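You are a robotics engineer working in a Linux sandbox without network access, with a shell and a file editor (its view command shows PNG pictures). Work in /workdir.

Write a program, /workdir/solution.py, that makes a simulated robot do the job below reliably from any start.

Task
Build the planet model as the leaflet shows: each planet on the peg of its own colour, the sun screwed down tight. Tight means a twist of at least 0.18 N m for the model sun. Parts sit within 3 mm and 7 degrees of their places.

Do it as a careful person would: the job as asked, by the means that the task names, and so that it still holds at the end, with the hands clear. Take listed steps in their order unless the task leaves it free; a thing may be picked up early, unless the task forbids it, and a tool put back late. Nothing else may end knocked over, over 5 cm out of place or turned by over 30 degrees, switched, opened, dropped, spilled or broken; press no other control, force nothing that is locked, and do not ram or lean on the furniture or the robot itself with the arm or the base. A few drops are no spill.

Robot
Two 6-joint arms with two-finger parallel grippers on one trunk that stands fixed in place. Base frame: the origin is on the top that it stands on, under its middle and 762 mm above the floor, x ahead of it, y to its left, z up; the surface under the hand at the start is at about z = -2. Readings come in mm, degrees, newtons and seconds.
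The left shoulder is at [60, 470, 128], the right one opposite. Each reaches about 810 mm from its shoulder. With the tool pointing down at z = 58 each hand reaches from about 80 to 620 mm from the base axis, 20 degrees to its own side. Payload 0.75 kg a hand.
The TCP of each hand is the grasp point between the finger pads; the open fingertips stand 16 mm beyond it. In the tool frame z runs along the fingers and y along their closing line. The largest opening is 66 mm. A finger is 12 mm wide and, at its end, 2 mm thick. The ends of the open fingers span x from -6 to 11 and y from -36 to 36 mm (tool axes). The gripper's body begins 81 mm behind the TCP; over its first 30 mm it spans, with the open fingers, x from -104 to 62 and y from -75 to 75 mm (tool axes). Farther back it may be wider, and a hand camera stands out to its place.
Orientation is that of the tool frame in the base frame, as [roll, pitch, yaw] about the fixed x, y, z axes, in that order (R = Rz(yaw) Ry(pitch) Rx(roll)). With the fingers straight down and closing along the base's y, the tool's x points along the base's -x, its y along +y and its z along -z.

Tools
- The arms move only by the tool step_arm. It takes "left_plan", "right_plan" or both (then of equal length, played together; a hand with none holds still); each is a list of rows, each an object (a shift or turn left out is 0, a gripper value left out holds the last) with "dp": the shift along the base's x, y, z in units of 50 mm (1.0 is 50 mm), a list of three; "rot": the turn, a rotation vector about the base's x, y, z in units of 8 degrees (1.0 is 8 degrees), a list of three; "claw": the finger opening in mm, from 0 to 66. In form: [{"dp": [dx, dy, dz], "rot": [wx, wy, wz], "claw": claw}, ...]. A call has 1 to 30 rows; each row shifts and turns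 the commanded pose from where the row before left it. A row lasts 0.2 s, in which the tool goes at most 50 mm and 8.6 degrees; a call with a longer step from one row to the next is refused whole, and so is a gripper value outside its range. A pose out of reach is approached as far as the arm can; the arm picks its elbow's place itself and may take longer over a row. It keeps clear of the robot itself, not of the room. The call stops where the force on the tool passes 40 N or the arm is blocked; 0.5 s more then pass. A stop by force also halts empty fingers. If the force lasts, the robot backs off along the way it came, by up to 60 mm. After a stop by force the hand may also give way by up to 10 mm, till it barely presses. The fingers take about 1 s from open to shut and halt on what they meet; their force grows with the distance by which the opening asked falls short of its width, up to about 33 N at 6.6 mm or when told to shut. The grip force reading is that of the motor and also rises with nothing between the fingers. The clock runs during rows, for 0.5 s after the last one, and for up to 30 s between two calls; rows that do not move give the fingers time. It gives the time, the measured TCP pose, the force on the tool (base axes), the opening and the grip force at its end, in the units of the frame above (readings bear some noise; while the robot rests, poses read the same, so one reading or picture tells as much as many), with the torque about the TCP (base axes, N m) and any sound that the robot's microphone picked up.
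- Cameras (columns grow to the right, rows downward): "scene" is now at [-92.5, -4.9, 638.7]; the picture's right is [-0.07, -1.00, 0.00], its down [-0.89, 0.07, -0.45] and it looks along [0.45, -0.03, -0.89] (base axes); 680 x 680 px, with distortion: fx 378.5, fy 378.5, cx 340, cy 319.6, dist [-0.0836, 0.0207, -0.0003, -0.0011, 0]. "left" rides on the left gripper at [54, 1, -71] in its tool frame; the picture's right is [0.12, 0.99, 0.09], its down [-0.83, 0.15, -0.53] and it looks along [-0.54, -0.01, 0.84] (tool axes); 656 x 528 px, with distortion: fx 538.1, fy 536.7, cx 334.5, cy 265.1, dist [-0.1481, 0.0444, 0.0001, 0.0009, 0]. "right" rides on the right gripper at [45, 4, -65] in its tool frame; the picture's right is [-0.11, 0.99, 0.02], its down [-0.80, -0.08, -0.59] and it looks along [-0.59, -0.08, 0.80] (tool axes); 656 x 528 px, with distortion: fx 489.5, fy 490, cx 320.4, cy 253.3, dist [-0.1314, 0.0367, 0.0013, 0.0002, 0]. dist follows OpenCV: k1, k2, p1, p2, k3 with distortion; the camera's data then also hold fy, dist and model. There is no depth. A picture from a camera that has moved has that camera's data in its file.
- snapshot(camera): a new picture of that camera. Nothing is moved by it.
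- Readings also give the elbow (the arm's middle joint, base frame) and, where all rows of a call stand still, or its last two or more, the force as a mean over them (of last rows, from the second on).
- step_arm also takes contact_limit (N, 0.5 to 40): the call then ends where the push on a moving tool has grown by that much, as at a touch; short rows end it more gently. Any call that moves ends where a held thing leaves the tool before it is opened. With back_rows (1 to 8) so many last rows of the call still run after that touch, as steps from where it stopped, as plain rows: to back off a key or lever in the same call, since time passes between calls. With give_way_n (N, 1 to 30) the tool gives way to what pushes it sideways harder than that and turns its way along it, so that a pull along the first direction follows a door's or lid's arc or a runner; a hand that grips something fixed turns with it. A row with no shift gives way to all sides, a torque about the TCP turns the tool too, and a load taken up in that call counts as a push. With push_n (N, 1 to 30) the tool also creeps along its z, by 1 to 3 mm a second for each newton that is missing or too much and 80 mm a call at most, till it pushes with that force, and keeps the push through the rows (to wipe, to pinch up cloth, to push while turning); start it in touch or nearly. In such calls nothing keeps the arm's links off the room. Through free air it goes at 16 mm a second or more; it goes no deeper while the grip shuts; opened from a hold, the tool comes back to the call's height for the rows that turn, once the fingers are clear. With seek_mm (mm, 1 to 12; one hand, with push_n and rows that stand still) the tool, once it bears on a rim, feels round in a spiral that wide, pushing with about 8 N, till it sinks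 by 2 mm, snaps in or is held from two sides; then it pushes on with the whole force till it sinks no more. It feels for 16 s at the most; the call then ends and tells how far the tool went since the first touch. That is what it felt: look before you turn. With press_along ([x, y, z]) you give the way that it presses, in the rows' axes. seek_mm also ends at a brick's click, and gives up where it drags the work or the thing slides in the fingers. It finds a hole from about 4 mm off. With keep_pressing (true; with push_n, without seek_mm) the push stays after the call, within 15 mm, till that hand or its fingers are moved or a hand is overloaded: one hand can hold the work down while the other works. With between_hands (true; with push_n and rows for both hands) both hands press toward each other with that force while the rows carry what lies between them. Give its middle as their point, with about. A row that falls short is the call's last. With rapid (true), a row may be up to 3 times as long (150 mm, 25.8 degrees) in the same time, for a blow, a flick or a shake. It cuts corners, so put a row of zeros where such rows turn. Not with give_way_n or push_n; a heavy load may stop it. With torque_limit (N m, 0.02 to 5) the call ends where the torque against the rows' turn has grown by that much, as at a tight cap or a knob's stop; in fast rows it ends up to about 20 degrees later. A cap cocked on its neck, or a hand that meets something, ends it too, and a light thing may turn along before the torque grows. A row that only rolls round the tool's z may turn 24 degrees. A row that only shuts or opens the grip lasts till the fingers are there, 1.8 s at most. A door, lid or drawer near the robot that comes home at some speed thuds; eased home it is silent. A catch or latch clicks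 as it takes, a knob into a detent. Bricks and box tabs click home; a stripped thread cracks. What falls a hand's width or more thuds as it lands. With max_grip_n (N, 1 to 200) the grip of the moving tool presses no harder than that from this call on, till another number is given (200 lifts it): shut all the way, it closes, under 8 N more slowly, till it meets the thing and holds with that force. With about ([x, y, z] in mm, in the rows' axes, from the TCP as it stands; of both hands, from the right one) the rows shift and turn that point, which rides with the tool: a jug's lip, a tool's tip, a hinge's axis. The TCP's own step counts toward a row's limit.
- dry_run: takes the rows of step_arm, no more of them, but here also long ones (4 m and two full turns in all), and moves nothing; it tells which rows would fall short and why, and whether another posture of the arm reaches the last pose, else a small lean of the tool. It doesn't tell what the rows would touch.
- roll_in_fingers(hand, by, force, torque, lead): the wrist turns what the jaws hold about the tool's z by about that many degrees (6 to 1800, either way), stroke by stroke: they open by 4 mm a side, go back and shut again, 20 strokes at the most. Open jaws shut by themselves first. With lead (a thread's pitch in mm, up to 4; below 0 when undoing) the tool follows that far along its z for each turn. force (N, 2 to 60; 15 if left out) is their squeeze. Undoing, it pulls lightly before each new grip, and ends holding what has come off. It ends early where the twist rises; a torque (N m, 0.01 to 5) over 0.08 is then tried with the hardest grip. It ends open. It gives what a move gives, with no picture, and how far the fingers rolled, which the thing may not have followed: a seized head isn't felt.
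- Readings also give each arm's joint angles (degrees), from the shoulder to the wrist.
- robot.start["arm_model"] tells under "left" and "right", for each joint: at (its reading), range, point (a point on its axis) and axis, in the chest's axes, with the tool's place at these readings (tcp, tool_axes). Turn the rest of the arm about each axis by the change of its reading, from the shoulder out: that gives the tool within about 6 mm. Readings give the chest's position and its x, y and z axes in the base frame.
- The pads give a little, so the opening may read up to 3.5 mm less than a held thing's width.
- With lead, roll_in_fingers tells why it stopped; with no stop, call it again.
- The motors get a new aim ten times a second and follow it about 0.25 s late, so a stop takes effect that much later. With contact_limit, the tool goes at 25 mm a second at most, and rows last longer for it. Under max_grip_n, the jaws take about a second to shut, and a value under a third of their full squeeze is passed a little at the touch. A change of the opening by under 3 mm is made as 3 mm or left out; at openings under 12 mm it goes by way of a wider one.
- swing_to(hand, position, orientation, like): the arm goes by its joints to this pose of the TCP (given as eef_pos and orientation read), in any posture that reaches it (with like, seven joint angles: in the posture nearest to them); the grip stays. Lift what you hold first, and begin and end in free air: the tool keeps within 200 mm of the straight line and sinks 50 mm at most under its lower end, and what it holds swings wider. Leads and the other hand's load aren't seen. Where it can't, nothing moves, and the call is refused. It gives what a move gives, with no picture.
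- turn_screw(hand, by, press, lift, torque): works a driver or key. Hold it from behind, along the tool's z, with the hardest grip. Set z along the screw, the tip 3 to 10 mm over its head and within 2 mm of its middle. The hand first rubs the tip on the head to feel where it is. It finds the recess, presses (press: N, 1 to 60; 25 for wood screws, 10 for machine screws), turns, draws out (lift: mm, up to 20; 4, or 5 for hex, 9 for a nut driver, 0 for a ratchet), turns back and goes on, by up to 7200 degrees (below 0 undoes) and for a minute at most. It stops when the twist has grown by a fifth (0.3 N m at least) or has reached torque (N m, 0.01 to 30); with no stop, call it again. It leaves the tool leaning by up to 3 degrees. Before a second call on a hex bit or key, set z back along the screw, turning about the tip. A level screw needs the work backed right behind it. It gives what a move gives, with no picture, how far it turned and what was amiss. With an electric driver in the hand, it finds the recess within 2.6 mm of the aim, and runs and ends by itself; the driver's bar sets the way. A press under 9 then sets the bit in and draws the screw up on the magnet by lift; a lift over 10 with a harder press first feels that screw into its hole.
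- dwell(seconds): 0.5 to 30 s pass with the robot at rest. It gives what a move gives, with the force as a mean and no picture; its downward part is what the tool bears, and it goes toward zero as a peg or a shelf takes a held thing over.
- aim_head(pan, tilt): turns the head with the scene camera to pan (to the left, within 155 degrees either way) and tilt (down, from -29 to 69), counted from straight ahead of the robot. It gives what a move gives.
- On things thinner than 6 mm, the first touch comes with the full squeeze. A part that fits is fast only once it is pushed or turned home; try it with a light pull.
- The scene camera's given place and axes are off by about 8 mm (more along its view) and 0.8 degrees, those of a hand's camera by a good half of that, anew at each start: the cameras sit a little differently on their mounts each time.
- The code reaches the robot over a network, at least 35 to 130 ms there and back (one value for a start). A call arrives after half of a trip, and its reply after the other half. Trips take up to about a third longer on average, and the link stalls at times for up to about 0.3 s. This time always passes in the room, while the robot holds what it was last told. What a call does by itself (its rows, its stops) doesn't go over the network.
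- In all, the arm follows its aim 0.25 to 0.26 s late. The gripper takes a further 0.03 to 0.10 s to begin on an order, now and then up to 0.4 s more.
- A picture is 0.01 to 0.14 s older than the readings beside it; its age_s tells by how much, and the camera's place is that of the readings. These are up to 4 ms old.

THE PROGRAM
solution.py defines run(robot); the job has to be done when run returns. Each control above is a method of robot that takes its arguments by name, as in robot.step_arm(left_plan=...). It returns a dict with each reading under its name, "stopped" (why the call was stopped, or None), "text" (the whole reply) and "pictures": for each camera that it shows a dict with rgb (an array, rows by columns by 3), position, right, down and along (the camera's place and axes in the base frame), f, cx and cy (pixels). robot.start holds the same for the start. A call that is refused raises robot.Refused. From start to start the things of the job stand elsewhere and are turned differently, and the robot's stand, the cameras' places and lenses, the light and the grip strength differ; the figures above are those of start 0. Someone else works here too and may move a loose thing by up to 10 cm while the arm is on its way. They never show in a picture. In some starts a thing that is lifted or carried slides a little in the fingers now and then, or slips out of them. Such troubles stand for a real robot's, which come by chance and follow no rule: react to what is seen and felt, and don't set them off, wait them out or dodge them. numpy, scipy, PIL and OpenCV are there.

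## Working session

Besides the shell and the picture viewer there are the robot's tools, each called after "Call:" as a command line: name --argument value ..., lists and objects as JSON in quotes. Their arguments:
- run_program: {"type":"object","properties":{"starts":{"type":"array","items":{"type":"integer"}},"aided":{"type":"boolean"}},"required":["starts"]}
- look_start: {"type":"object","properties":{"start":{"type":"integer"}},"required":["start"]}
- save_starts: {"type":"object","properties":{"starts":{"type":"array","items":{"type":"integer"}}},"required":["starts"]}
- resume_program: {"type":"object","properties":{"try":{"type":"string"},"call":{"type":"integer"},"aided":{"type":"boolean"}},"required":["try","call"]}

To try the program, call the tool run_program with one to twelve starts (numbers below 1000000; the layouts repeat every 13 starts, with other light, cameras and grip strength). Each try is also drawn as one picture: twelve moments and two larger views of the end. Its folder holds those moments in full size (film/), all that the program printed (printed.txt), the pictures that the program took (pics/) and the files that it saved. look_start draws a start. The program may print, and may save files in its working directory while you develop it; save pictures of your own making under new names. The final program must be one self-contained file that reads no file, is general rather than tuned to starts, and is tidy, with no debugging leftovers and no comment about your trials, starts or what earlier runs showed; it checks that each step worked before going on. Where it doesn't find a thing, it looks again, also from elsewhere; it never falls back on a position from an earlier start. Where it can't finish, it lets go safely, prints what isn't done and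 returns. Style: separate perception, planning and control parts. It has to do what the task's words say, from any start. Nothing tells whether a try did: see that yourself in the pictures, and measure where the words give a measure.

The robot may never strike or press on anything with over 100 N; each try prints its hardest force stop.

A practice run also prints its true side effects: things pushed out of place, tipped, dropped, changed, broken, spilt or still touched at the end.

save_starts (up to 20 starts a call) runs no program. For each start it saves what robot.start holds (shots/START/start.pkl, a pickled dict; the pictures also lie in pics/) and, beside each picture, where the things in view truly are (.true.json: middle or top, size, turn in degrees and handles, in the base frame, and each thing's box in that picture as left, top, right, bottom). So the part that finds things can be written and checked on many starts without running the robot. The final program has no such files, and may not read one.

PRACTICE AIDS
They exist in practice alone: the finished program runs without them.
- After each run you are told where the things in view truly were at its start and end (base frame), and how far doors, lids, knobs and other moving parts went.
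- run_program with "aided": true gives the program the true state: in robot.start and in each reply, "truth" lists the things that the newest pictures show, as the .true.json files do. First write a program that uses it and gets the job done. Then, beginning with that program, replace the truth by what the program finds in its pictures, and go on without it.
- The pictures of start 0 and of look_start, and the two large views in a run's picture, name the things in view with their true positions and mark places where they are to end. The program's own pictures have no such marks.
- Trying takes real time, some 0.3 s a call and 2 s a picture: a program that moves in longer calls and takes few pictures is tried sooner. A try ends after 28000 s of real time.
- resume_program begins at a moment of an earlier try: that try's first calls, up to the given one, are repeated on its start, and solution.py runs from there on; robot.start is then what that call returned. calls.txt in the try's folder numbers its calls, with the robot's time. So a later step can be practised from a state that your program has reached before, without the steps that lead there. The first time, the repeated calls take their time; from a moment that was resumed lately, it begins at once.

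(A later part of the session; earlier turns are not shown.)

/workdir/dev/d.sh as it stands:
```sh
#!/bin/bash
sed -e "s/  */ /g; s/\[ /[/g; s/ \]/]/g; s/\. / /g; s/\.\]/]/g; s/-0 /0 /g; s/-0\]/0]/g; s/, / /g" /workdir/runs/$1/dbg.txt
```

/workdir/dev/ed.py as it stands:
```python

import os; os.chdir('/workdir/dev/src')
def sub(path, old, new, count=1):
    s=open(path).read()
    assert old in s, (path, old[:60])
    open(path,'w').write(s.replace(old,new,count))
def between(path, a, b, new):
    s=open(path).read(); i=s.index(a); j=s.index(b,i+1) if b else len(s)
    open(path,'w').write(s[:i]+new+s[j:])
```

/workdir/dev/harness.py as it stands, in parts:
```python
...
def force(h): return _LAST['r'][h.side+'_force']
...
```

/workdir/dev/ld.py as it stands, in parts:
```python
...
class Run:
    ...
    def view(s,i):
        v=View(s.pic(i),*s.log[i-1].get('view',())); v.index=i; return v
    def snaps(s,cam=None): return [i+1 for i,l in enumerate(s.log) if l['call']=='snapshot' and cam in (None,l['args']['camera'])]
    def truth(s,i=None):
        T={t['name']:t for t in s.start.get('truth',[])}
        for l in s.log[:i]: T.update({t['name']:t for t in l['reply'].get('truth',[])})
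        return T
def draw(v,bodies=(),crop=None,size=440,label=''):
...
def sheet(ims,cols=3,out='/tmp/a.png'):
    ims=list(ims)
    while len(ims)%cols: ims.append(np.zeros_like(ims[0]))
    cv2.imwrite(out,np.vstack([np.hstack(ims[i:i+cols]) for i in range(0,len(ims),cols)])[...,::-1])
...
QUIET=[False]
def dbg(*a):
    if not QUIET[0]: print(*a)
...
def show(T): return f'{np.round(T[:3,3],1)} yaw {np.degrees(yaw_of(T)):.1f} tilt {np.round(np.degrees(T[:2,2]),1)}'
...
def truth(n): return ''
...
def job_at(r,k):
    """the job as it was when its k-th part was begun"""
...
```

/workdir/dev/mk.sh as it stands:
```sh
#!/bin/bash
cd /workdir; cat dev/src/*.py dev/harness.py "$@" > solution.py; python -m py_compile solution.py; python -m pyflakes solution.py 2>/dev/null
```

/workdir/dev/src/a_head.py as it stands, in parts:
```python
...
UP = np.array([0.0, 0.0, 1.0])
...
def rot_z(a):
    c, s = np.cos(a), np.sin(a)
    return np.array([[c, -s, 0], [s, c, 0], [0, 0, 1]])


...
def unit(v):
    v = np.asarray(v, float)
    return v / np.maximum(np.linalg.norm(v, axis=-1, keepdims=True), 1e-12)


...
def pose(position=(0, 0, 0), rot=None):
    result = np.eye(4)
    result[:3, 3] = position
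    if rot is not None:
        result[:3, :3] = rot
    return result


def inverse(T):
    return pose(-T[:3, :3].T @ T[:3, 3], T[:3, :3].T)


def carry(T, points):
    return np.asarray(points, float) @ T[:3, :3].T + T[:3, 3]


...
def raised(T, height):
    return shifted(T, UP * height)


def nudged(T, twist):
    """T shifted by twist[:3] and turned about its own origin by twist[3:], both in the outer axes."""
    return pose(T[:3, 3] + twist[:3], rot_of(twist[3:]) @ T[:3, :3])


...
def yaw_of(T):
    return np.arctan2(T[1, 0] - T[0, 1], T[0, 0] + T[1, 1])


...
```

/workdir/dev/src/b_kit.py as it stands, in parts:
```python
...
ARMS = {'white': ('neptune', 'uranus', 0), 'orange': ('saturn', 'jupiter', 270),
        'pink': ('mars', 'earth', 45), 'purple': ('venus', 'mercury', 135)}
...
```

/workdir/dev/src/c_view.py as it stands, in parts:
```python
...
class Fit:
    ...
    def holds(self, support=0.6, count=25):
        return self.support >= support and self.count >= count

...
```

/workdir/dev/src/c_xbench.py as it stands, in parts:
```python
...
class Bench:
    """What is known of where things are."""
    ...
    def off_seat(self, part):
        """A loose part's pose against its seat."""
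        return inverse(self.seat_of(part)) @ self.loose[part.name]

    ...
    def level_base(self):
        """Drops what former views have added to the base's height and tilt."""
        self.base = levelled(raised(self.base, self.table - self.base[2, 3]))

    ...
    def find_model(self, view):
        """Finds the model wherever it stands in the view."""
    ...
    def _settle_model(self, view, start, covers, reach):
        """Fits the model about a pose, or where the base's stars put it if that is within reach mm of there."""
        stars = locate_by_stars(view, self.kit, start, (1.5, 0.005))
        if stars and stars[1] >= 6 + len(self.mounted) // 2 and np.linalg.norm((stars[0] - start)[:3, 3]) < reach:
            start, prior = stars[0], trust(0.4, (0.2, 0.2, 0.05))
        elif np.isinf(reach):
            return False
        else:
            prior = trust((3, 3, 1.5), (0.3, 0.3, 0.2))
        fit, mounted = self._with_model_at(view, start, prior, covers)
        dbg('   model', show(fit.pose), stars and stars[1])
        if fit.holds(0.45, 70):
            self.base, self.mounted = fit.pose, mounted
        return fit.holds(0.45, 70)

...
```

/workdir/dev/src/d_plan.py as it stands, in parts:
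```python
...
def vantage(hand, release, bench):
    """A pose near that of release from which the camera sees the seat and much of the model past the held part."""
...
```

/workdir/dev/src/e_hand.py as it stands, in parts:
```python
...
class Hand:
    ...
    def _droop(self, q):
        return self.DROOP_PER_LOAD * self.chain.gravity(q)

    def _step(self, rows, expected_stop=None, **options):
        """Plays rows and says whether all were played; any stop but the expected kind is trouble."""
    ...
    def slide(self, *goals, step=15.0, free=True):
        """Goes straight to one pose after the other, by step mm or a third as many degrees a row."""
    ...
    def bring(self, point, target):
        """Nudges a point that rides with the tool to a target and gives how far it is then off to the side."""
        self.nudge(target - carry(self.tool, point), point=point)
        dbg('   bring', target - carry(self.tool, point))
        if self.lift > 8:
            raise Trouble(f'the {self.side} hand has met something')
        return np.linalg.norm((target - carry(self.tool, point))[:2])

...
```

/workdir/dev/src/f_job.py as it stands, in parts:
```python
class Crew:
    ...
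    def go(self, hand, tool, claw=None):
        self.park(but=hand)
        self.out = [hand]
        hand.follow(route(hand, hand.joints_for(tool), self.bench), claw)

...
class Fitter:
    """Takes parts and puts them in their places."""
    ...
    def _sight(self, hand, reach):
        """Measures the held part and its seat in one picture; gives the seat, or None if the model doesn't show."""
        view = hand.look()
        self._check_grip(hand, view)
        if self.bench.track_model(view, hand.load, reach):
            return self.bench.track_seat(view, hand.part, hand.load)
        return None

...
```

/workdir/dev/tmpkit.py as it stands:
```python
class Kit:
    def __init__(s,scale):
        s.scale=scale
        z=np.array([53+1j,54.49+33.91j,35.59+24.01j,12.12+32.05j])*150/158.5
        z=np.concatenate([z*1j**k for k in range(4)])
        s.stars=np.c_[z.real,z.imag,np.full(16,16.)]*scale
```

```bash
cd /workdir; cat > /tmp/t2.py <<'E'
exec(open('/workdir/dev/ld.py').read())
import re
for n in (0,5,7,11):
    r=Run(f'014_start{n}')
    idx=[int(m.group(1)) for m in re.finditer(r'\[(\d+)\] +found model',open(r.dir+'/dbg.txt').read())]
    calls=[S['call'] for S in r.notes['states']]
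    idx=[i for i in idx if i>calls[0]][:7]
    for i in idx:
        k=max(k for k,c in enumerate(calls) if c<=i); j=job_at(r,k); b=j.bench
        b.base=nudged(b.base,np.r_[30,-20,0,0,0,0.8])
        QUIET[0]=True; t0=time.time(); ok=b.find_model(r.view(i)); T=r.truth(i)['star base']
        print(n,i,len(b.mounted),ok,show(b.base),T['centre'],T['yaw'],f'{time.time()-t0:.1f}s')
E
python /tmp/t2.py
```

```text
0 289 4 True [234.5  -4.2   1.4] yaw -135.6 tilt [-0.1 -0.1] [245.0, -4.0, 39.0] -134.0 1.7s
0 340 4 True [233.8  -4.3   1.1] yaw -134.7 tilt [0.1 0.1] [245.0, -4.0, 39.0] -134.0 1.7s
0 405 4 True [234.4  -4.5   1.2] yaw -135.7 tilt [0.1 0.2] [245.0, -4.0, 39.0] -134.0 1.6s
0 494 4 True [234.7  -4.3   1.1] yaw -135.7 tilt [0.1 0.2] [245.0, -4.0, 39.0] -134.0 1.4s
0 588 4 False [264.1 -24.5   0.7] yaw -90.6 tilt [0. 0.] [245.0, -4.0, 39.0] -134.0 1.3s
0 673 4 False [264.1 -24.5   0.7] yaw -90.6 tilt [0. 0.] [245.0, -4.0, 39.0] -134.0 1.3s
5 151 2 True [217.  -58.1  -6. ] yaw -136.7 tilt [-0.1 -0. ] [212.0, -57.0, 31.0] -134.0 0.7s
5 320 4 True [216.8 -58.4  -6.1] yaw -136.1 tilt [-0.1  0.2] [212.0, -57.0, 31.0] -134.0 1.3s
5 343 4 True [216.7 -58.2  -5.9] yaw -136.1 tilt [-0.1  0.1] [212.0, -57.0, 31.0] -134.0 1.2s
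5 366 4 True [216.8 -58.1  -5.8] yaw -136.1 tilt [-0.1  0.1] [212.0, -57.0, 31.0] -134.0 1.3s
5 466 5 True [215.3 -64.6  -6.2] yaw 169.0 tilt [-0.  0.] [210.0, -64.0, 31.0] 171.0 1.3s
5 474 5 True [215.3 -65.2  -5.9] yaw 170.8 tilt [-0.  -0.1] [210.0, -64.0, 31.0] 171.0 1.2s
5 485 5 True [215.1 -65.4  -6.1] yaw 170.9 tilt [-0. -0.] [210.0, -64.0, 31.0] 171.0 1.3s
7 269 4 True [233.7 -14.9  -0.3] yaw -135.7 tilt [-0.2 -0.1] [239.0, -19.0, 38.0] -46.0 1.3s
7 364 5 True [217.6  -2.3  -0.8] yaw -27.0 tilt [-0.1  0. ] [223.0, -6.0, 38.0] 63.0 1.3s
7 433 5 True [204.   -3.5   0. ] yaw -40.0 tilt [0.1 0. ] [209.0, -7.0, 38.0] 50.0 1.3s
11 201 3 True [217.7 -68.6  -5.8] yaw -136.1 tilt [-0.2 -0. ] [228.0, -73.0, 31.0] -136.0 0.9s
11 212 3 True [217.7 -68.7  -6. ] yaw -135.1 tilt [-0.2 -0. ] [228.0, -73.0, 31.0] -136.0 0.9s
11 223 3 True [217.4 -68.5  -5.7] yaw -136.1 tilt [-0.2 -0.1] [228.0, -73.0, 31.0] -136.0 0.9s
11 255 3 True [217.6 -68.8  -5.8] yaw -136.1 tilt [-0.1 -0.1] [228.0, -73.0, 31.0] -136.0 0.9s
11 266 3 False [247.6 -89.   -6.1] yaw -91.1 tilt [0. 0.] [228.0, -73.0, 31.0] -136.0 0.9s
11 277 3 True [217.4 -68.6  -5.8] yaw -136.1 tilt [-0.1 -0.1] [228.0, -73.0, 31.0] -136.0 0.9s
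```

Call:
resume_program --try "014_start7" --call 191 --aided true

```text
start 7: the program ran to its end; ended at 1090 s after 472 calls; force stops 0; side effects: none; picture: runs/015_start7/film.png
truly, at the start (base frame, mm): star base middle [289.0, -9.0, 38.0], turned -71.0 degrees; white orbit arm middle [211.0, 214.0, 22.0], turned 100.0 degrees; orange orbit arm middle [271.0, 239.0, 22.0], turned -79.0 degrees; pink orbit arm middle [314.0, 254.0, 22.0], turned -83.0 degrees; purple orbit arm middle [363.0, 268.0, 22.0], turned -84.0 degrees; planet mercury middle [279.0, -318.0, 17.0], turned -14.0 degrees; planet venus middle [301.0, -467.0, 19.0], turned -160.0 degrees; planet earth middle [369.0, -444.0, 19.0], turned -106.0 degrees; planet mars middle [431.0, -319.0, 18.0], turned -24.0 degrees; planet jupiter middle [341.0, -356.0, 27.0], turned -21.0 degrees; planet saturn middle [284.0, -373.0, 23.0], turned 122.0 degrees; planet uranus middle [399.0, -270.0, 22.0], turned 123.0 degrees; planet neptune middle [324.0, -300.0, 21.0], turned -6.0 degrees; planet ring middle [384.0, 159.0, 16.0], turned 87.0 degrees; model sun middle [434.0, -408.0, 37.0], turned -17.0 degrees; parts tray middle [291.0, 227.0, 7.0], turned -80.0 degrees
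truly, at the end (base frame, mm): star base middle [238.0, -17.0, 38.0], turned -47.0 degrees; white orbit arm middle [235.0, -20.0, 30.0], turned -137.0 degrees; orange orbit arm middle [233.0, -11.0, 42.0], turned 132.0 degrees; pink orbit arm middle [238.0, -23.0, 54.0], turned -92.0 degrees; purple orbit arm middle [243.0, -17.0, 66.0], turned -2.0 degrees; planet mercury middle [198.0, -16.0, 81.0], turned 0.0 degrees; planet venus middle [288.0, -18.0, 83.0], turned -56.0 degrees; planet earth middle [240.0, 39.0, 72.0], turned -110.0 degrees; planet mars middle [236.0, -85.0, 71.0], turned -26.0 degrees; planet jupiter middle [289.0, -73.0, 68.0], turned 23.0 degrees; planet saturn middle [176.0, 51.0, 64.0], turned 178.0 degrees; planet uranus middle [307.0, 47.0, 51.0], turned 90.0 degrees; planet neptune middle [162.0, -87.0, 50.0], turned 37.0 degrees; planet ring middle [176.0, 51.0, 70.0], turned 40.0 degrees; model sun middle [238.0, -17.0, 102.0], turned 143.0 degrees; blunt pencil middle [256.0, 427.0, 1.0], turned 97.0 degrees
truly, parts that move: motif press ram slides from 0 (shut) to 36 (open) mm: -0 at the start, -0 to -0 on the way, -0 at the end; bead heat press switch slides from 0 (shut) to 14 (open) mm: 0 at the start, 0 to 0 on the way, 0 at the end
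Trying again: the fingers did not get hold of the sun.
Trying again: the fingers did not get hold of the sun.
The planet model is built.
```

View /workdir/runs/015_start7/film.png

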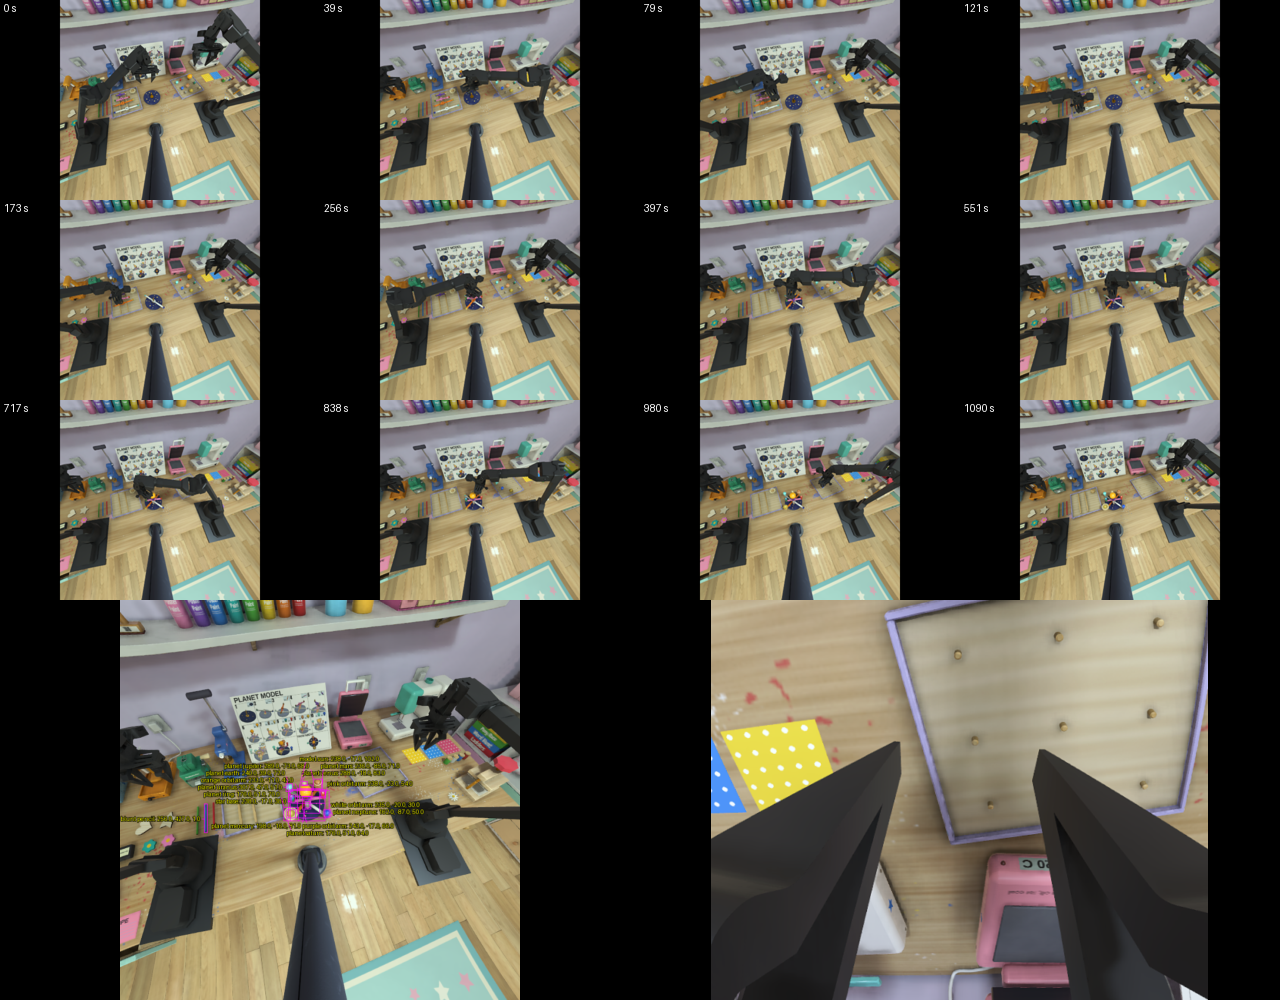

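```bash
cd /workdir; dev/d.sh 015_start7 | sed -n '/===== sun/,/===== mercury/p' | cut -c1-170 | grep -v -E "^\[[0-9]+\] model"; dev/d.sh 015_start7 | grep -E "=====|lowered|wiggled|RESULT|END" | cut -c1-120
```

```text
[1] ===== sun t 304.9 real 285 cpu 1
[1] plan right 1.2 0.0 h60p6 h72p6
[4] fit loose sun [-1.3 -0.8 2.3 0.1 -0.2 0] 0.93 117
[4] stem 0.88 16 colour 1.0
[6] fit loose sun [0 0.1 0.3 0 -0.1 0] 0.97 120
[6] stem 1.0 18 colour 1.0
[8] bring [-0.09 -0.02 0.04]
[9] bring [0.45 -0.44 0.55]
[10] gripped 45.5 47.93
[12] fit held sun [-0.6 -0.2 -0.1 -0.6 -0.3 0.1] 0.83 111 1
[12] deliver 0.0 0.0 h72p7
[14] fit held sun [-0.1 -0.3 2 7.5 -0.8 -0.4] 0.92 84 2
[14] fit model [0 -0.5 -0.6 0.2 -0.2 -0.1] 0.67 599
[16] fit held sun [0 0 0 0.2 0.2 0] 0.93 84 1
[16] fit model [0.2 0.4 0.3 0.3 -0.1 -0.1] 0.64 594
[17] bring [0.19 0.1 2.32]
[18] bring [0.19 0.1 -0.18]
[19] lower 1.4 press 3.3 11.85
[19] lowered [-0.41 -0.19 13.01] of 14.98 True
[22] fit held sun [0 0 0 0.2 0.4 0] 0.96 84 1
[22] fit model [-0.1 0.2 -0.2 0.1 0 -0.2] 0.62 599
[23] bring [-0.02 -0.28 1.14]
[24] bring [0.12 0.54 1.17]
[25] bring [0.49 1.24 1.31]
[26] bring [-0.35 -1.13 -0.89]
[27] lower 0.1 press 0.0 0.3
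[28] lower 0.1 press 0.0 1.82
[29] lower 0.0 press 1.2 2.68
[30] lower 0.0 press 2.4 4.09
[31] lower 0.2 press 3.8 5.91
[31] lowered [-4.51 -2.22 12.48] of 14.98 True
[34] fit held sun [0 0.1 0 0.1 0.5 0] 0.98 83 1
[34] fit model [0 0 -0.1 0 0 -0.2] 0.63 584
[35] bring [-0.28 -0.38 -0.11]
[36] bring [-0.05 0.93 0.79]
[37] bring [0.28 0.74 0.79]
[38] bring [0.12 0.53 0.41]
[39] lower 2.0 press 3.4 3.39
[39] lowered [0.44 0.37 13.11] of 14.98 True
[42] fit held sun [0 0 0.1 -7.2 3.9 0.4] 0.94 109 1
[42] fit model [0.1 -0.1 0 0 0 -0.2] 0.65 595
[43] bring [0.24 -0.5 0.41]
[44] bring [0.16 -0.99 -0.41]
[45] bring [-0.33 -0.81 -0.41]
[46] bring [-0.33 -0.81 -0.41]
[47] lower 0.3 press 2.2 6.7
[47] lowered [-2.11 -0.99 12.09] of 14.98 True
[50] fit held sun [0 0 0 -0.3 0.2 0.1] 0.89 112 1
[50] fit model [0.1 -0.1 0 0.1 -0.1 -0.1] 0.71 608
[51] bring [0.83 -0.44 -1.59]
[52] bring [0.41 -1.11 -0.44]
[53] bring [-0.24 -0.82 -0.53]
[54] bring [-0.24 -0.82 -0.53]
[55] lower 0.5 press 2.4 0.83
[56] lower 0.4 press 4.0 6.86
[56] lowered [-3.21 -0.22 12.32] of 14.98 True
[59] fit held sun [0 0 0.1 -0.7 0.3 0.3] 0.85 113 1
[59] fit model [-0.1 0.5 0.2 0 0 -0.1] 0.67 611
[60] bring [1.7 1.36 0.81]
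[61] bring [-1.31 -0.93 -1.81]
[62] bring [-1.82 -1.22 -1.9]
[63] bring [-1.48 0 -0.4]
[64] lower -1.8 press 0.0 0.91
[65] lower -4.0 press 0.0 0.83
[66] lower -1.7 press 0.3 4.7
[67] lower -1.7 press 2.4 10.59
[67] lowered [-0.1 0.76 5.45] of 14.98 True
[72] fit model [-0.1 0 -0.1 0.1 0 -0.1] 0.62 616
[72] fit on seat sun [0.6 0.7 5.7 -1.1 0.3 0] 0.97 116
[72] RESULT sun [-1 -0.2 5.7] yaw -0.0 tilt [-1 -0.6] <sun [239 -19 108] y-4 t0> <base [239 -19 38] y-46 t0>
[74] fit ball [0.3 0.5 0 0 0 0] 0.92 100 [0.85 1.24 5.7] <sun [239 -19 108] y-4 t0> <base [239 -19 38] y-46 t0>
[76] bring [0.75 -0.91 0.22]
[77] bring [0.32 -0.23 0.44]
[78] gripped 44.0 47.93
[78] before -162.38 0.04 [-0.8 -2.5 5.2] [233.8 -14.7 115.7] yaw 25.7 tilt [0.1 -0.1]
[80] after 159.43 0.04 [-1.7 -2.6 5.9] [233.7 -13.7 114.5] yaw 169.2 tilt [0.4 0.3]
[81] opened 159.49 0.04 [0.9 -0.4 2.1] [233.4 -13.8 110.5] yaw 91.0 tilt [-0.1 0]
[83] fit ball [0.1 1 -0.8 0 0 0] 0.99 100 [0.95 2.24 4.91] <sun [239 -18 107] y34 t0> <base [239 -18 38] y-47 t0>
[85] bring [0.06 0.18 6.48]
[86] gripped 42.2 47.93
[87] TROUBLE the fingers did not get hold of the sun
[91] fit model [0 0.3 -0.4 0.1 -0.3 0.3] 0.53 1283
[91] found model [233.7 -14 -1] yaw -138.3 tilt [-0.3 -0.1] <base [239 -18 38] y-47 t0>
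[93] fit model [-0.5 0.2 -0.3 0.1 0 0.1] 0.5 1232
[93] fit on seat sun [0 0 5 -0.3 0.1 0] 0.98 124
[96] fit ball [1.1 0.4 0 0 0 0] 0.93 100 [1.04 0.42 4.99] <sun [239 -18 107] y35 t0> <base [239 -18 38] y-47 t0>
[98] bring [0.34 -0.21 0.18]
[99] bring [-0.11 0.48 -0.01]
[100] gripped 44.0 47.93
[100] before -162.99 -0.03 [-0.3 2.2 7.1] [233.4 -13.9 115.4] yaw -107.1 tilt [-0.1 -0.2]
[102] after 159.79 -0.0 [-1.3 -0.8 4.5] [233.7 -13.6 114.5] yaw 166.2 tilt [0.2 0.1]
[103] opened 159.89 0.01 [0.6 1.1 0.8] [234.4 -14.5 110.9] yaw 121.6 tilt [0.1 0]
[105] fit ball [0.2 0.6 -0.8 0 0 0] 0.98 100 [1.24 1.06 4.2] <sun [239 -18 106] y73 t0> <base [239 -18 38] y-47 t0>
[107] bring [-0.08 -0.14 0.98]
[108] gripped 43.8 47.93
[108] before -162.6 -0.06 [-2.7 -4.6 0.7] [233.6 -13.5 113.8] yaw -95.6 tilt [-0.2 -0.4]
[110] after 159.94 0.03 [-1.1 -5.1 6.3] [234.6 -12.9 112.6] yaw 73.5 tilt [0.3 0]
[111] opened 160.1 0.02 [-0.1 -0.7 0.8] [234 -12.2 108.8] yaw -25.5 tilt [0.2 -0.3]
[113] fit ball [0.6 0.5 -0.7 0 0 0] 0.98 100 [1.85 1.57 3.46] <sun [240 -17 105] y110 t0> <base [240 -17 38] y-46 t0>
[115] bring [-0.08 0.08 0.34]
[116] gripped 44.4 47.93
[116] before -162.27 -0.01 [-0.9 -3.7 3.9] [234 -13.5 114.4] yaw -84.8 tilt [-0.2 -0.6]
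[118] after 159.91 0.0 [-2.0 -5.5 6.5] [235.9 -13.4 113.7] yaw -28.1 tilt [0.2 -0.3]
[119] opened 160.13 0.0 [-0.6 -0.9 1.0] [234.1 -12 110.2] yaw -64.0 tilt [0.1 -0.5]
[121] fit ball [1.1 0.1 -1 0 0 0] 0.98 100 [2.99 1.69 2.43] <sun [241 -17 104] y148 t0> <base [241 -17 38] y-46 t0>
[123] bring [-1.02 -0.22 2.51]
[124] gripped 43.6 47.93
[124] before -162.4 -0.01 [-0.3 -3.8 -0.5] [235 -13.7 111.3] yaw -77.1 tilt [-0.2 -0.8]
[126] after 159.63 -0.0 [-0.7 -5.2 9.4] [237.3 -12.9 110.5] yaw -40.7 tilt [0.1 -0.3]
[127] opened 159.91 -0.02 [-0.1 -1.2 1.4] [234.4 -11.5 107.7] yaw -87.9 tilt [0 -0.5]
[129] fit ball [1.3 0.3 -0.7 0 0 0] 1.0 100 [4.3 2.02 1.74] <sun [242 -16 103] y-174 t0> <base [242 -16 38] y-44 t0>
[131] bring [0.48 0.15 2.78]
[132] gripped 43.1 47.93
[132] before -162.77 0.01 [-1.0 -4.1 0.1] [234.8 -14.8 109.3] yaw -84.6 tilt [-0.2 -0.6]
[134] after 159.54 0.02 [-0.7 -4.4 5.3] [237 -15.1 108.6] yaw -47.3 tilt [0.2 -0.5]
[135] opened 160.12 -0.01 [0.1 0.2 1.3] [236.1 -13 107.3] yaw 5.5 tilt [0.2 -0.2]
[137] fit ball [-0.5 0 -0.9 0 0 0] 0.96 100 [3.81 2 0.86] <sun [242 -16 102] y-137 t0> <base [242 -16 38] y-44 t0>
[139] bring [-0.38 -0.23 4.18]
[140] gripped 42.9 47.93
[141] TROUBLE the fingers did not get hold of the sun
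[145] fit model [3.3 1.7 -0.5 -0.1 -0.3 3.2] 0.42 1257
[147] fit model [3.5 1 0.7 0.2 -0.2 2.8] 0.44 1189
[149] fit model [2.9 1.3 -0.1 -0.2 -0.5 3.7] 0.46 1223
[149] found model [236.1 -12.4 -0.7] yaw -134.6 tilt [-0.5 0.2] <base [242 -16 38] y-44 t0>
[151] fit model [-0.5 0.1 -0.4 0 0 -0.1] 0.48 1233
[151] fit on seat sun [0.4 -0.6 0.1 0.3 -0.1 0] 0.96 106
[154] fit ball [1.2 0.6 0.3 0 0 0] 0.92 100 [1.53 0.04 0.46] <sun [242 -16 102] y-137 t0> <base [242 -16 38] y-44 t0>
[156] bring [-0.13 1.01 1.1]
[157] bring [0.47 -0.18 0.14]
[158] gripped 43.8 47.93
[158] before -162.28 -0.01 [-0.2 0.2 0.8] [236.7 -11.9 109.7] yaw -97.9 tilt [-0.2 -0.5]
[159] ROBOT step_arm ['stopped in row 9 (right hand): the torque grew by the amount asked; the commanded pose is now the measured one']
[159] after -90.09 -0.19 [-0.8 -0.9 -1.8] [235.5 -11.7 109.8] yaw -54.4 tilt [-0.3 -0.4]
[160] lower 0.0 press 4.8 -3.25
[161] lower -0.1 press 6.7 -1.65
[162] tighten -90.07 0.22 [-1.3 -3.7 9.5] [235.8 -11.9 109.6] yaw -57.1 tilt [-0.3 -0.3]
[163] tighten -87.56 0.23 [-1.2 -3.4 7.5] [235.8 -11.9 109.6] yaw -49.2 tilt [-0.3 -0.4]
[164] tighten -84.07 0.18 [-1.3 -2.5 3.6] [235.6 -11.8 109.5] yaw -27.2 tilt [-0.2 -0.3]
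[165] tighten -81.77 0.36 [-1.2 -2.0 -0.6] [235.2 -11.1 109.3] yaw -5.4 tilt [-0.1 -0.3]
[167] opened -79.4 0.02 [0.8 0.1 0.4] [235.7 -13 109.4] yaw 10.0 tilt [-0.2 -0.7]
[168] fit ball [-1.6 0.7 0 0 0 0] 0.91 100 [-0.08 0.77 0.41] <sun [240 -15 102] y142 t0> <base [240 -15 38] y-47 t0>
[171] fit model [-1.2 1.2 -0.1 0.2 -0.1 -3.8] 0.65 1230
[171] found model [234.5 -11.1 -0.7] yaw -138.4 tilt [-0.1 -0.2] <base [240 -15 38] y-47 t0>
[171] ===== mercury t 614.9 real 682 cpu 21
[1] ===== sun t 304.9 real 285 cpu 1
[19] lowered [-0.41 -0.19 13.01] of 14.98 True
[31] lowered [-4.51 -2.22 12.48] of 14.98 True
[39] lowered [0.44 0.37 13.11] of 14.98 True
[47] lowered [-2.11 -0.99 12.09] of 14.98 True
[56] lowered [-3.21 -0.22 12.32] of 14.98 True
[67] lowered [-0.1 0.76 5.45] of 14.98 True
[72] RESULT sun [-1 -0.2 5.7] yaw -0.0 tilt [-1 -0.6] <sun [239 -19 108] y-4 t0> <base [239 -19 38] y-46 t0>
[171] ===== mercury t 614.9 real 682 cpu 21
[191] lowered [-0.31 0.3 0.94] of 12.48 True
[196] RESULT mercury [-0.4 0.2 0.9] yaw -0.0 tilt [0.6 -0.8] <mercury [200 -14 81] y0 t0> <base [240 -15 38] y-47 t0>
[196] ===== venus t 653.5 real 728 cpu 26
[215] lowered [0.5 0.18 0.38] of 12.48 True
[220] RESULT venus [0.8 -0.4 1.7] yaw -0.0 tilt [-0.2 -0.5] <venus [289 -16 83] y-57 t0> <base [240 -15 38] y-47 t0>
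[220] ===== earth t 691.9 real 777 cpu 32
[239] lowered [-0.99 -0.78 5.07] of 12.48 True
[241] wiggled [-1.07 -1.04 4.55] 6.63
[243] wiggled [-1.46 -1.18 3.9] 7.95
[248] RESULT earth [-0.8 -0.8 1] yaw -0.0 tilt [2.7 2.4] <earth [238 41 72] y-109 t0> <base [238 -15 38] y-45 t0>
[248] ===== mars t 741.9 real 850 cpu 38
[267] lowered [0.51 0.27 10.16] of 12.48 True
[273] lowered [0.44 0.29 10.09] of 12.48 True
[283] lowered [0.74 -0.22 1.51] of 12.48 True
[288] RESULT mars [0.3 -0.1 0.7] yaw 0.0 tilt [-4.1 1.5] <mars [236 -84 70] y-25 t0> <base [238 -17 38] y-46 t0>
[288] ===== jupiter t 802.0 real 932 cpu 45
[305] lowered [0.37 -1.22 9.3] of 12.48 True
[313] lowered [0.66 -0.76 9.43] of 12.48 True
[322] lowered [-0.05 0.04 0.12] of 12.48 True
[327] RESULT jupiter [-0.5 0.1 1.3] yaw -0.0 tilt [-1 -2] <jupiter [290 -73 68] y24 t0> <base [238 -17 38] y-47 t0>
[327] ===== saturn t 857.9 real 1015 cpu 52
[346] lowered [0.53 -0.2 10.08] of 12.48 True
[357] lowered [-0.25 0.09 1.05] of 12.48 True
[362] RESULT saturn [0.4 -0.6 0.8] yaw 0.0 tilt [0.8 1.6] <saturn [176 52 64] y179 t0> <base [238 -17 38] y-47 t0>
[362] ===== uranus t 910.6 real 1084 cpu 58
[379] lowered [-1.12 -0.25 10.2] of 12.48 True
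[391] lowered [-0.12 -0.13 2.13] of 12.48 True
[393] wiggled [0 -0.2 1.26] 5.51
[398] RESULT uranus [0.7 0.5 1.1] yaw 0.0 tilt [-2.5 0.9] <uranus [307 47 51] y91 t0> <base [238 -17 38] y-47 t0>
[398] ===== neptune t 965.8 real 1180 cpu 64
[415] lowered [-1.3 -0.83 10.33] of 12.48 True
[421] lowered [-0.85 -0.63 10.08] of 12.48 True
[429] lowered [0.85 0.8 2.17] of 12.48 True
[431] wiggled [0.85 0.58 1.92] 6.12
[433] wiggled [0.87 0.46 1.7] 8.17
[438] RESULT neptune [0.3 -0.8 1] yaw 0.0 tilt [-2.7 -3.4] <neptune [162 -87 50] y37 t0> <base [238 -17 38] y-47 t0>
[438] ===== ring t 1026.3 real 1293 cpu 71
[460] lowered [0.08 1.73 0.66] of 18.97 True
[465] RESULT ring [0.7 0.6 1.2] yaw 0.0 tilt [0 0] <ring [176 51 70] y40 t0> <base [238 -17 38] y-47 t0>
[472] END 1089.7 real 1385 cpu 83
```

```bash
cd /workdir; cat > /tmp/x_seek.py <<'E'

_orig_thread=Fitter._thread
def _x(self,hand,release):
    part=hand.part; sight=unit(release[:3,0]*[1,1,0])
    mouth=lambda: carry(hand.held,-part.foot*UP)
    rel=lambda: carry(inverse(seat)@hand.tool,mouth())+part.foot*UP
    self.crew.go(hand,vantage(hand,release,self.bench)); self.bench.level_base(); seat=self._sight(hand,8)
    for k,(along,across) in enumerate(((1.6,0),(-1.6,0),(0,1.6),(0,-1.6))):
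        spin=yaw_of(inverse(seat)@release@hand.held)
        above=seat@pose(part.travel*UP,rot_z(spin))@inverse(hand.held)
        hand.slide(raised(above,14),raised(above,6),step=8)
        seat=next(T for T in (self._sight(hand,6),seat) if T is not None)
        hover=carry(seat,(part.travel-part.foot)*UP)+along*sight+across*np.cross(UP,sight)
        hand.bring(mouth(),hover+2.5*UP); hand.bring(mouth(),hover-1*UP)
        a=rel(); t=_LAST['r']['t']
        try: hand._step([{}]*2,push_n=4,seek_mm=4,press_along=[0,0,-1])
        except Trouble as e: dbg('X trouble',e)
        dbg('X',part.name,a,'->',rel(),force(hand),round(_LAST['r']['t']-t,1))
        hand.aim=hand.q+hand._droop(hand.q)
        hand._step([{'dp':[0,0,0.08]}]*7+[{}])
        hand.aim=hand.q+hand._droop(hand.q)
        hand.slide(raised(hand.tool,5)); dbg('X up',rel())
    return _orig_thread(self,hand,release)
Fitter._thread=_x
STOP_AT='mars'
Fitter.screw=lambda s,p:None
_b=Bench.book
def _bk(s,p):
    o=s.off_seat(p); _b(s,p)
    if p.thread: s.mounted[p.name]=raised(s.mounted[p.name],o[2,3])
Bench.book=_bk
LEAFLET_ORDER=(*ARMS,'sun','neptune','mercury','jupiter','mars')
E
python - <<'E'
exec(open('/workdir/dev/ed.py').read())
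sub('c_xbench.py','''        if fit.holds(0.45, 70):
            self.base, self.mounted = fit.pose, mounted
        return fit.holds(0.45, 70)''','''        found = fit.holds(0.45, 70) or fit.holds(0.38, 500)
        if found:
            self.base, self.mounted = fit.pose, mounted
        return found''')
E
dev/mk.sh /tmp/x_seek.py
python - <<'E'
exec(open('/workdir/dev/ld.py').read())
ims=[]
for n in (5,7):
    r=Run(f'014_start{n}'); j=job_at(r,0); i=[i for i in r.snaps('left') if i<j.call][1]
    ims.append(draw(r.view(i),crop=(j.bench.base[:3,3]+20*UP,90),size=560))
sheet(ims,2)
E
```

```text
(no output)
```

View /tmp/a.png

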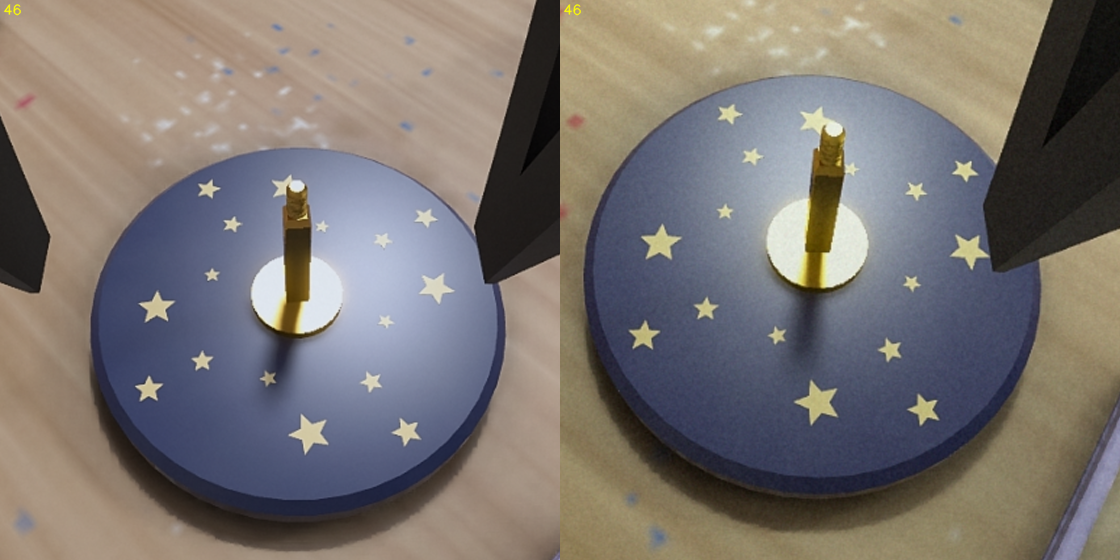

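Call:
resume_program --try "014_start7" --call 191 --aided true

```text
start 7: the program ran to its end; ended at 1948 s after 755 calls; force stops 0; side effects: none; picture: runs/016_start7/film.png
truly, at the start (base frame, mm): star base middle [289.0, -9.0, 38.0], turned -71.0 degrees; white orbit arm middle [211.0, 214.0, 22.0], turned 100.0 degrees; orange orbit arm middle [271.0, 239.0, 22.0], turned -79.0 degrees; pink orbit arm middle [314.0, 254.0, 22.0], turned -83.0 degrees; purple orbit arm middle [363.0, 268.0, 22.0], turned -84.0 degrees; planet mercury middle [279.0, -318.0, 17.0], turned -14.0 degrees; planet venus middle [301.0, -467.0, 19.0], turned -160.0 degrees; planet earth middle [369.0, -444.0, 19.0], turned -106.0 degrees; planet mars middle [431.0, -319.0, 18.0], turned -24.0 degrees; planet jupiter middle [341.0, -356.0, 27.0], turned -21.0 degrees; planet saturn middle [284.0, -373.0, 23.0], turned 122.0 degrees; planet uranus middle [399.0, -270.0, 22.0], turned 123.0 degrees; planet neptune middle [324.0, -300.0, 21.0], turned -6.0 degrees; planet ring middle [384.0, 159.0, 16.0], turned 87.0 degrees; model sun middle [434.0, -408.0, 37.0], turned -17.0 degrees; parts tray middle [291.0, 227.0, 7.0], turned -80.0 degrees
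truly, at the end (base frame, mm): star base middle [238.0, -31.0, 38.0], turned -52.0 degrees; white orbit arm middle [234.0, -34.0, 30.0], turned -142.0 degrees; orange orbit arm middle [234.0, -25.0, 43.0], turned 127.0 degrees; pink orbit arm middle [238.0, -37.0, 54.0], turned -97.0 degrees; purple orbit arm middle [244.0, -32.0, 67.0], turned -7.0 degrees; planet mercury middle [200.0, -27.0, 83.0], turned 0.0 degrees; planet venus middle [301.0, -467.0, 19.0], turned -160.0 degrees; planet earth middle [369.0, -444.0, 19.0], turned -106.0 degrees; planet mars middle [431.0, -319.0, 18.0], turned -24.0 degrees; planet jupiter middle [285.0, -92.0, 65.0], turned -155.0 degrees; planet saturn middle [284.0, -373.0, 23.0], turned 122.0 degrees; planet uranus middle [399.0, -270.0, 22.0], turned 123.0 degrees; planet neptune middle [156.0, -94.0, 50.0], turned 27.0 degrees; planet ring middle [384.0, 159.0, 16.0], turned 87.0 degrees; model sun middle [238.0, -31.0, 108.0], turned -15.0 degrees; blunt pencil middle [256.0, 427.0, 1.0], turned 97.0 degrees
Trying again: the neptune is not seen on its seat.
Trying again: the right hand has met something.
Trying again: stopped in row 11 (right hand): the held thing left the tool; the commanded pose is now the measured one.
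Trying again: the jupiter is not seen on its seat.
Trying again: the jupiter is not seen on its seat.
Trying again: the jupiter is not seen on its seat.
Trying again: the jupiter does not go on.
Trying again: the jupiter is not seen on its seat.
```

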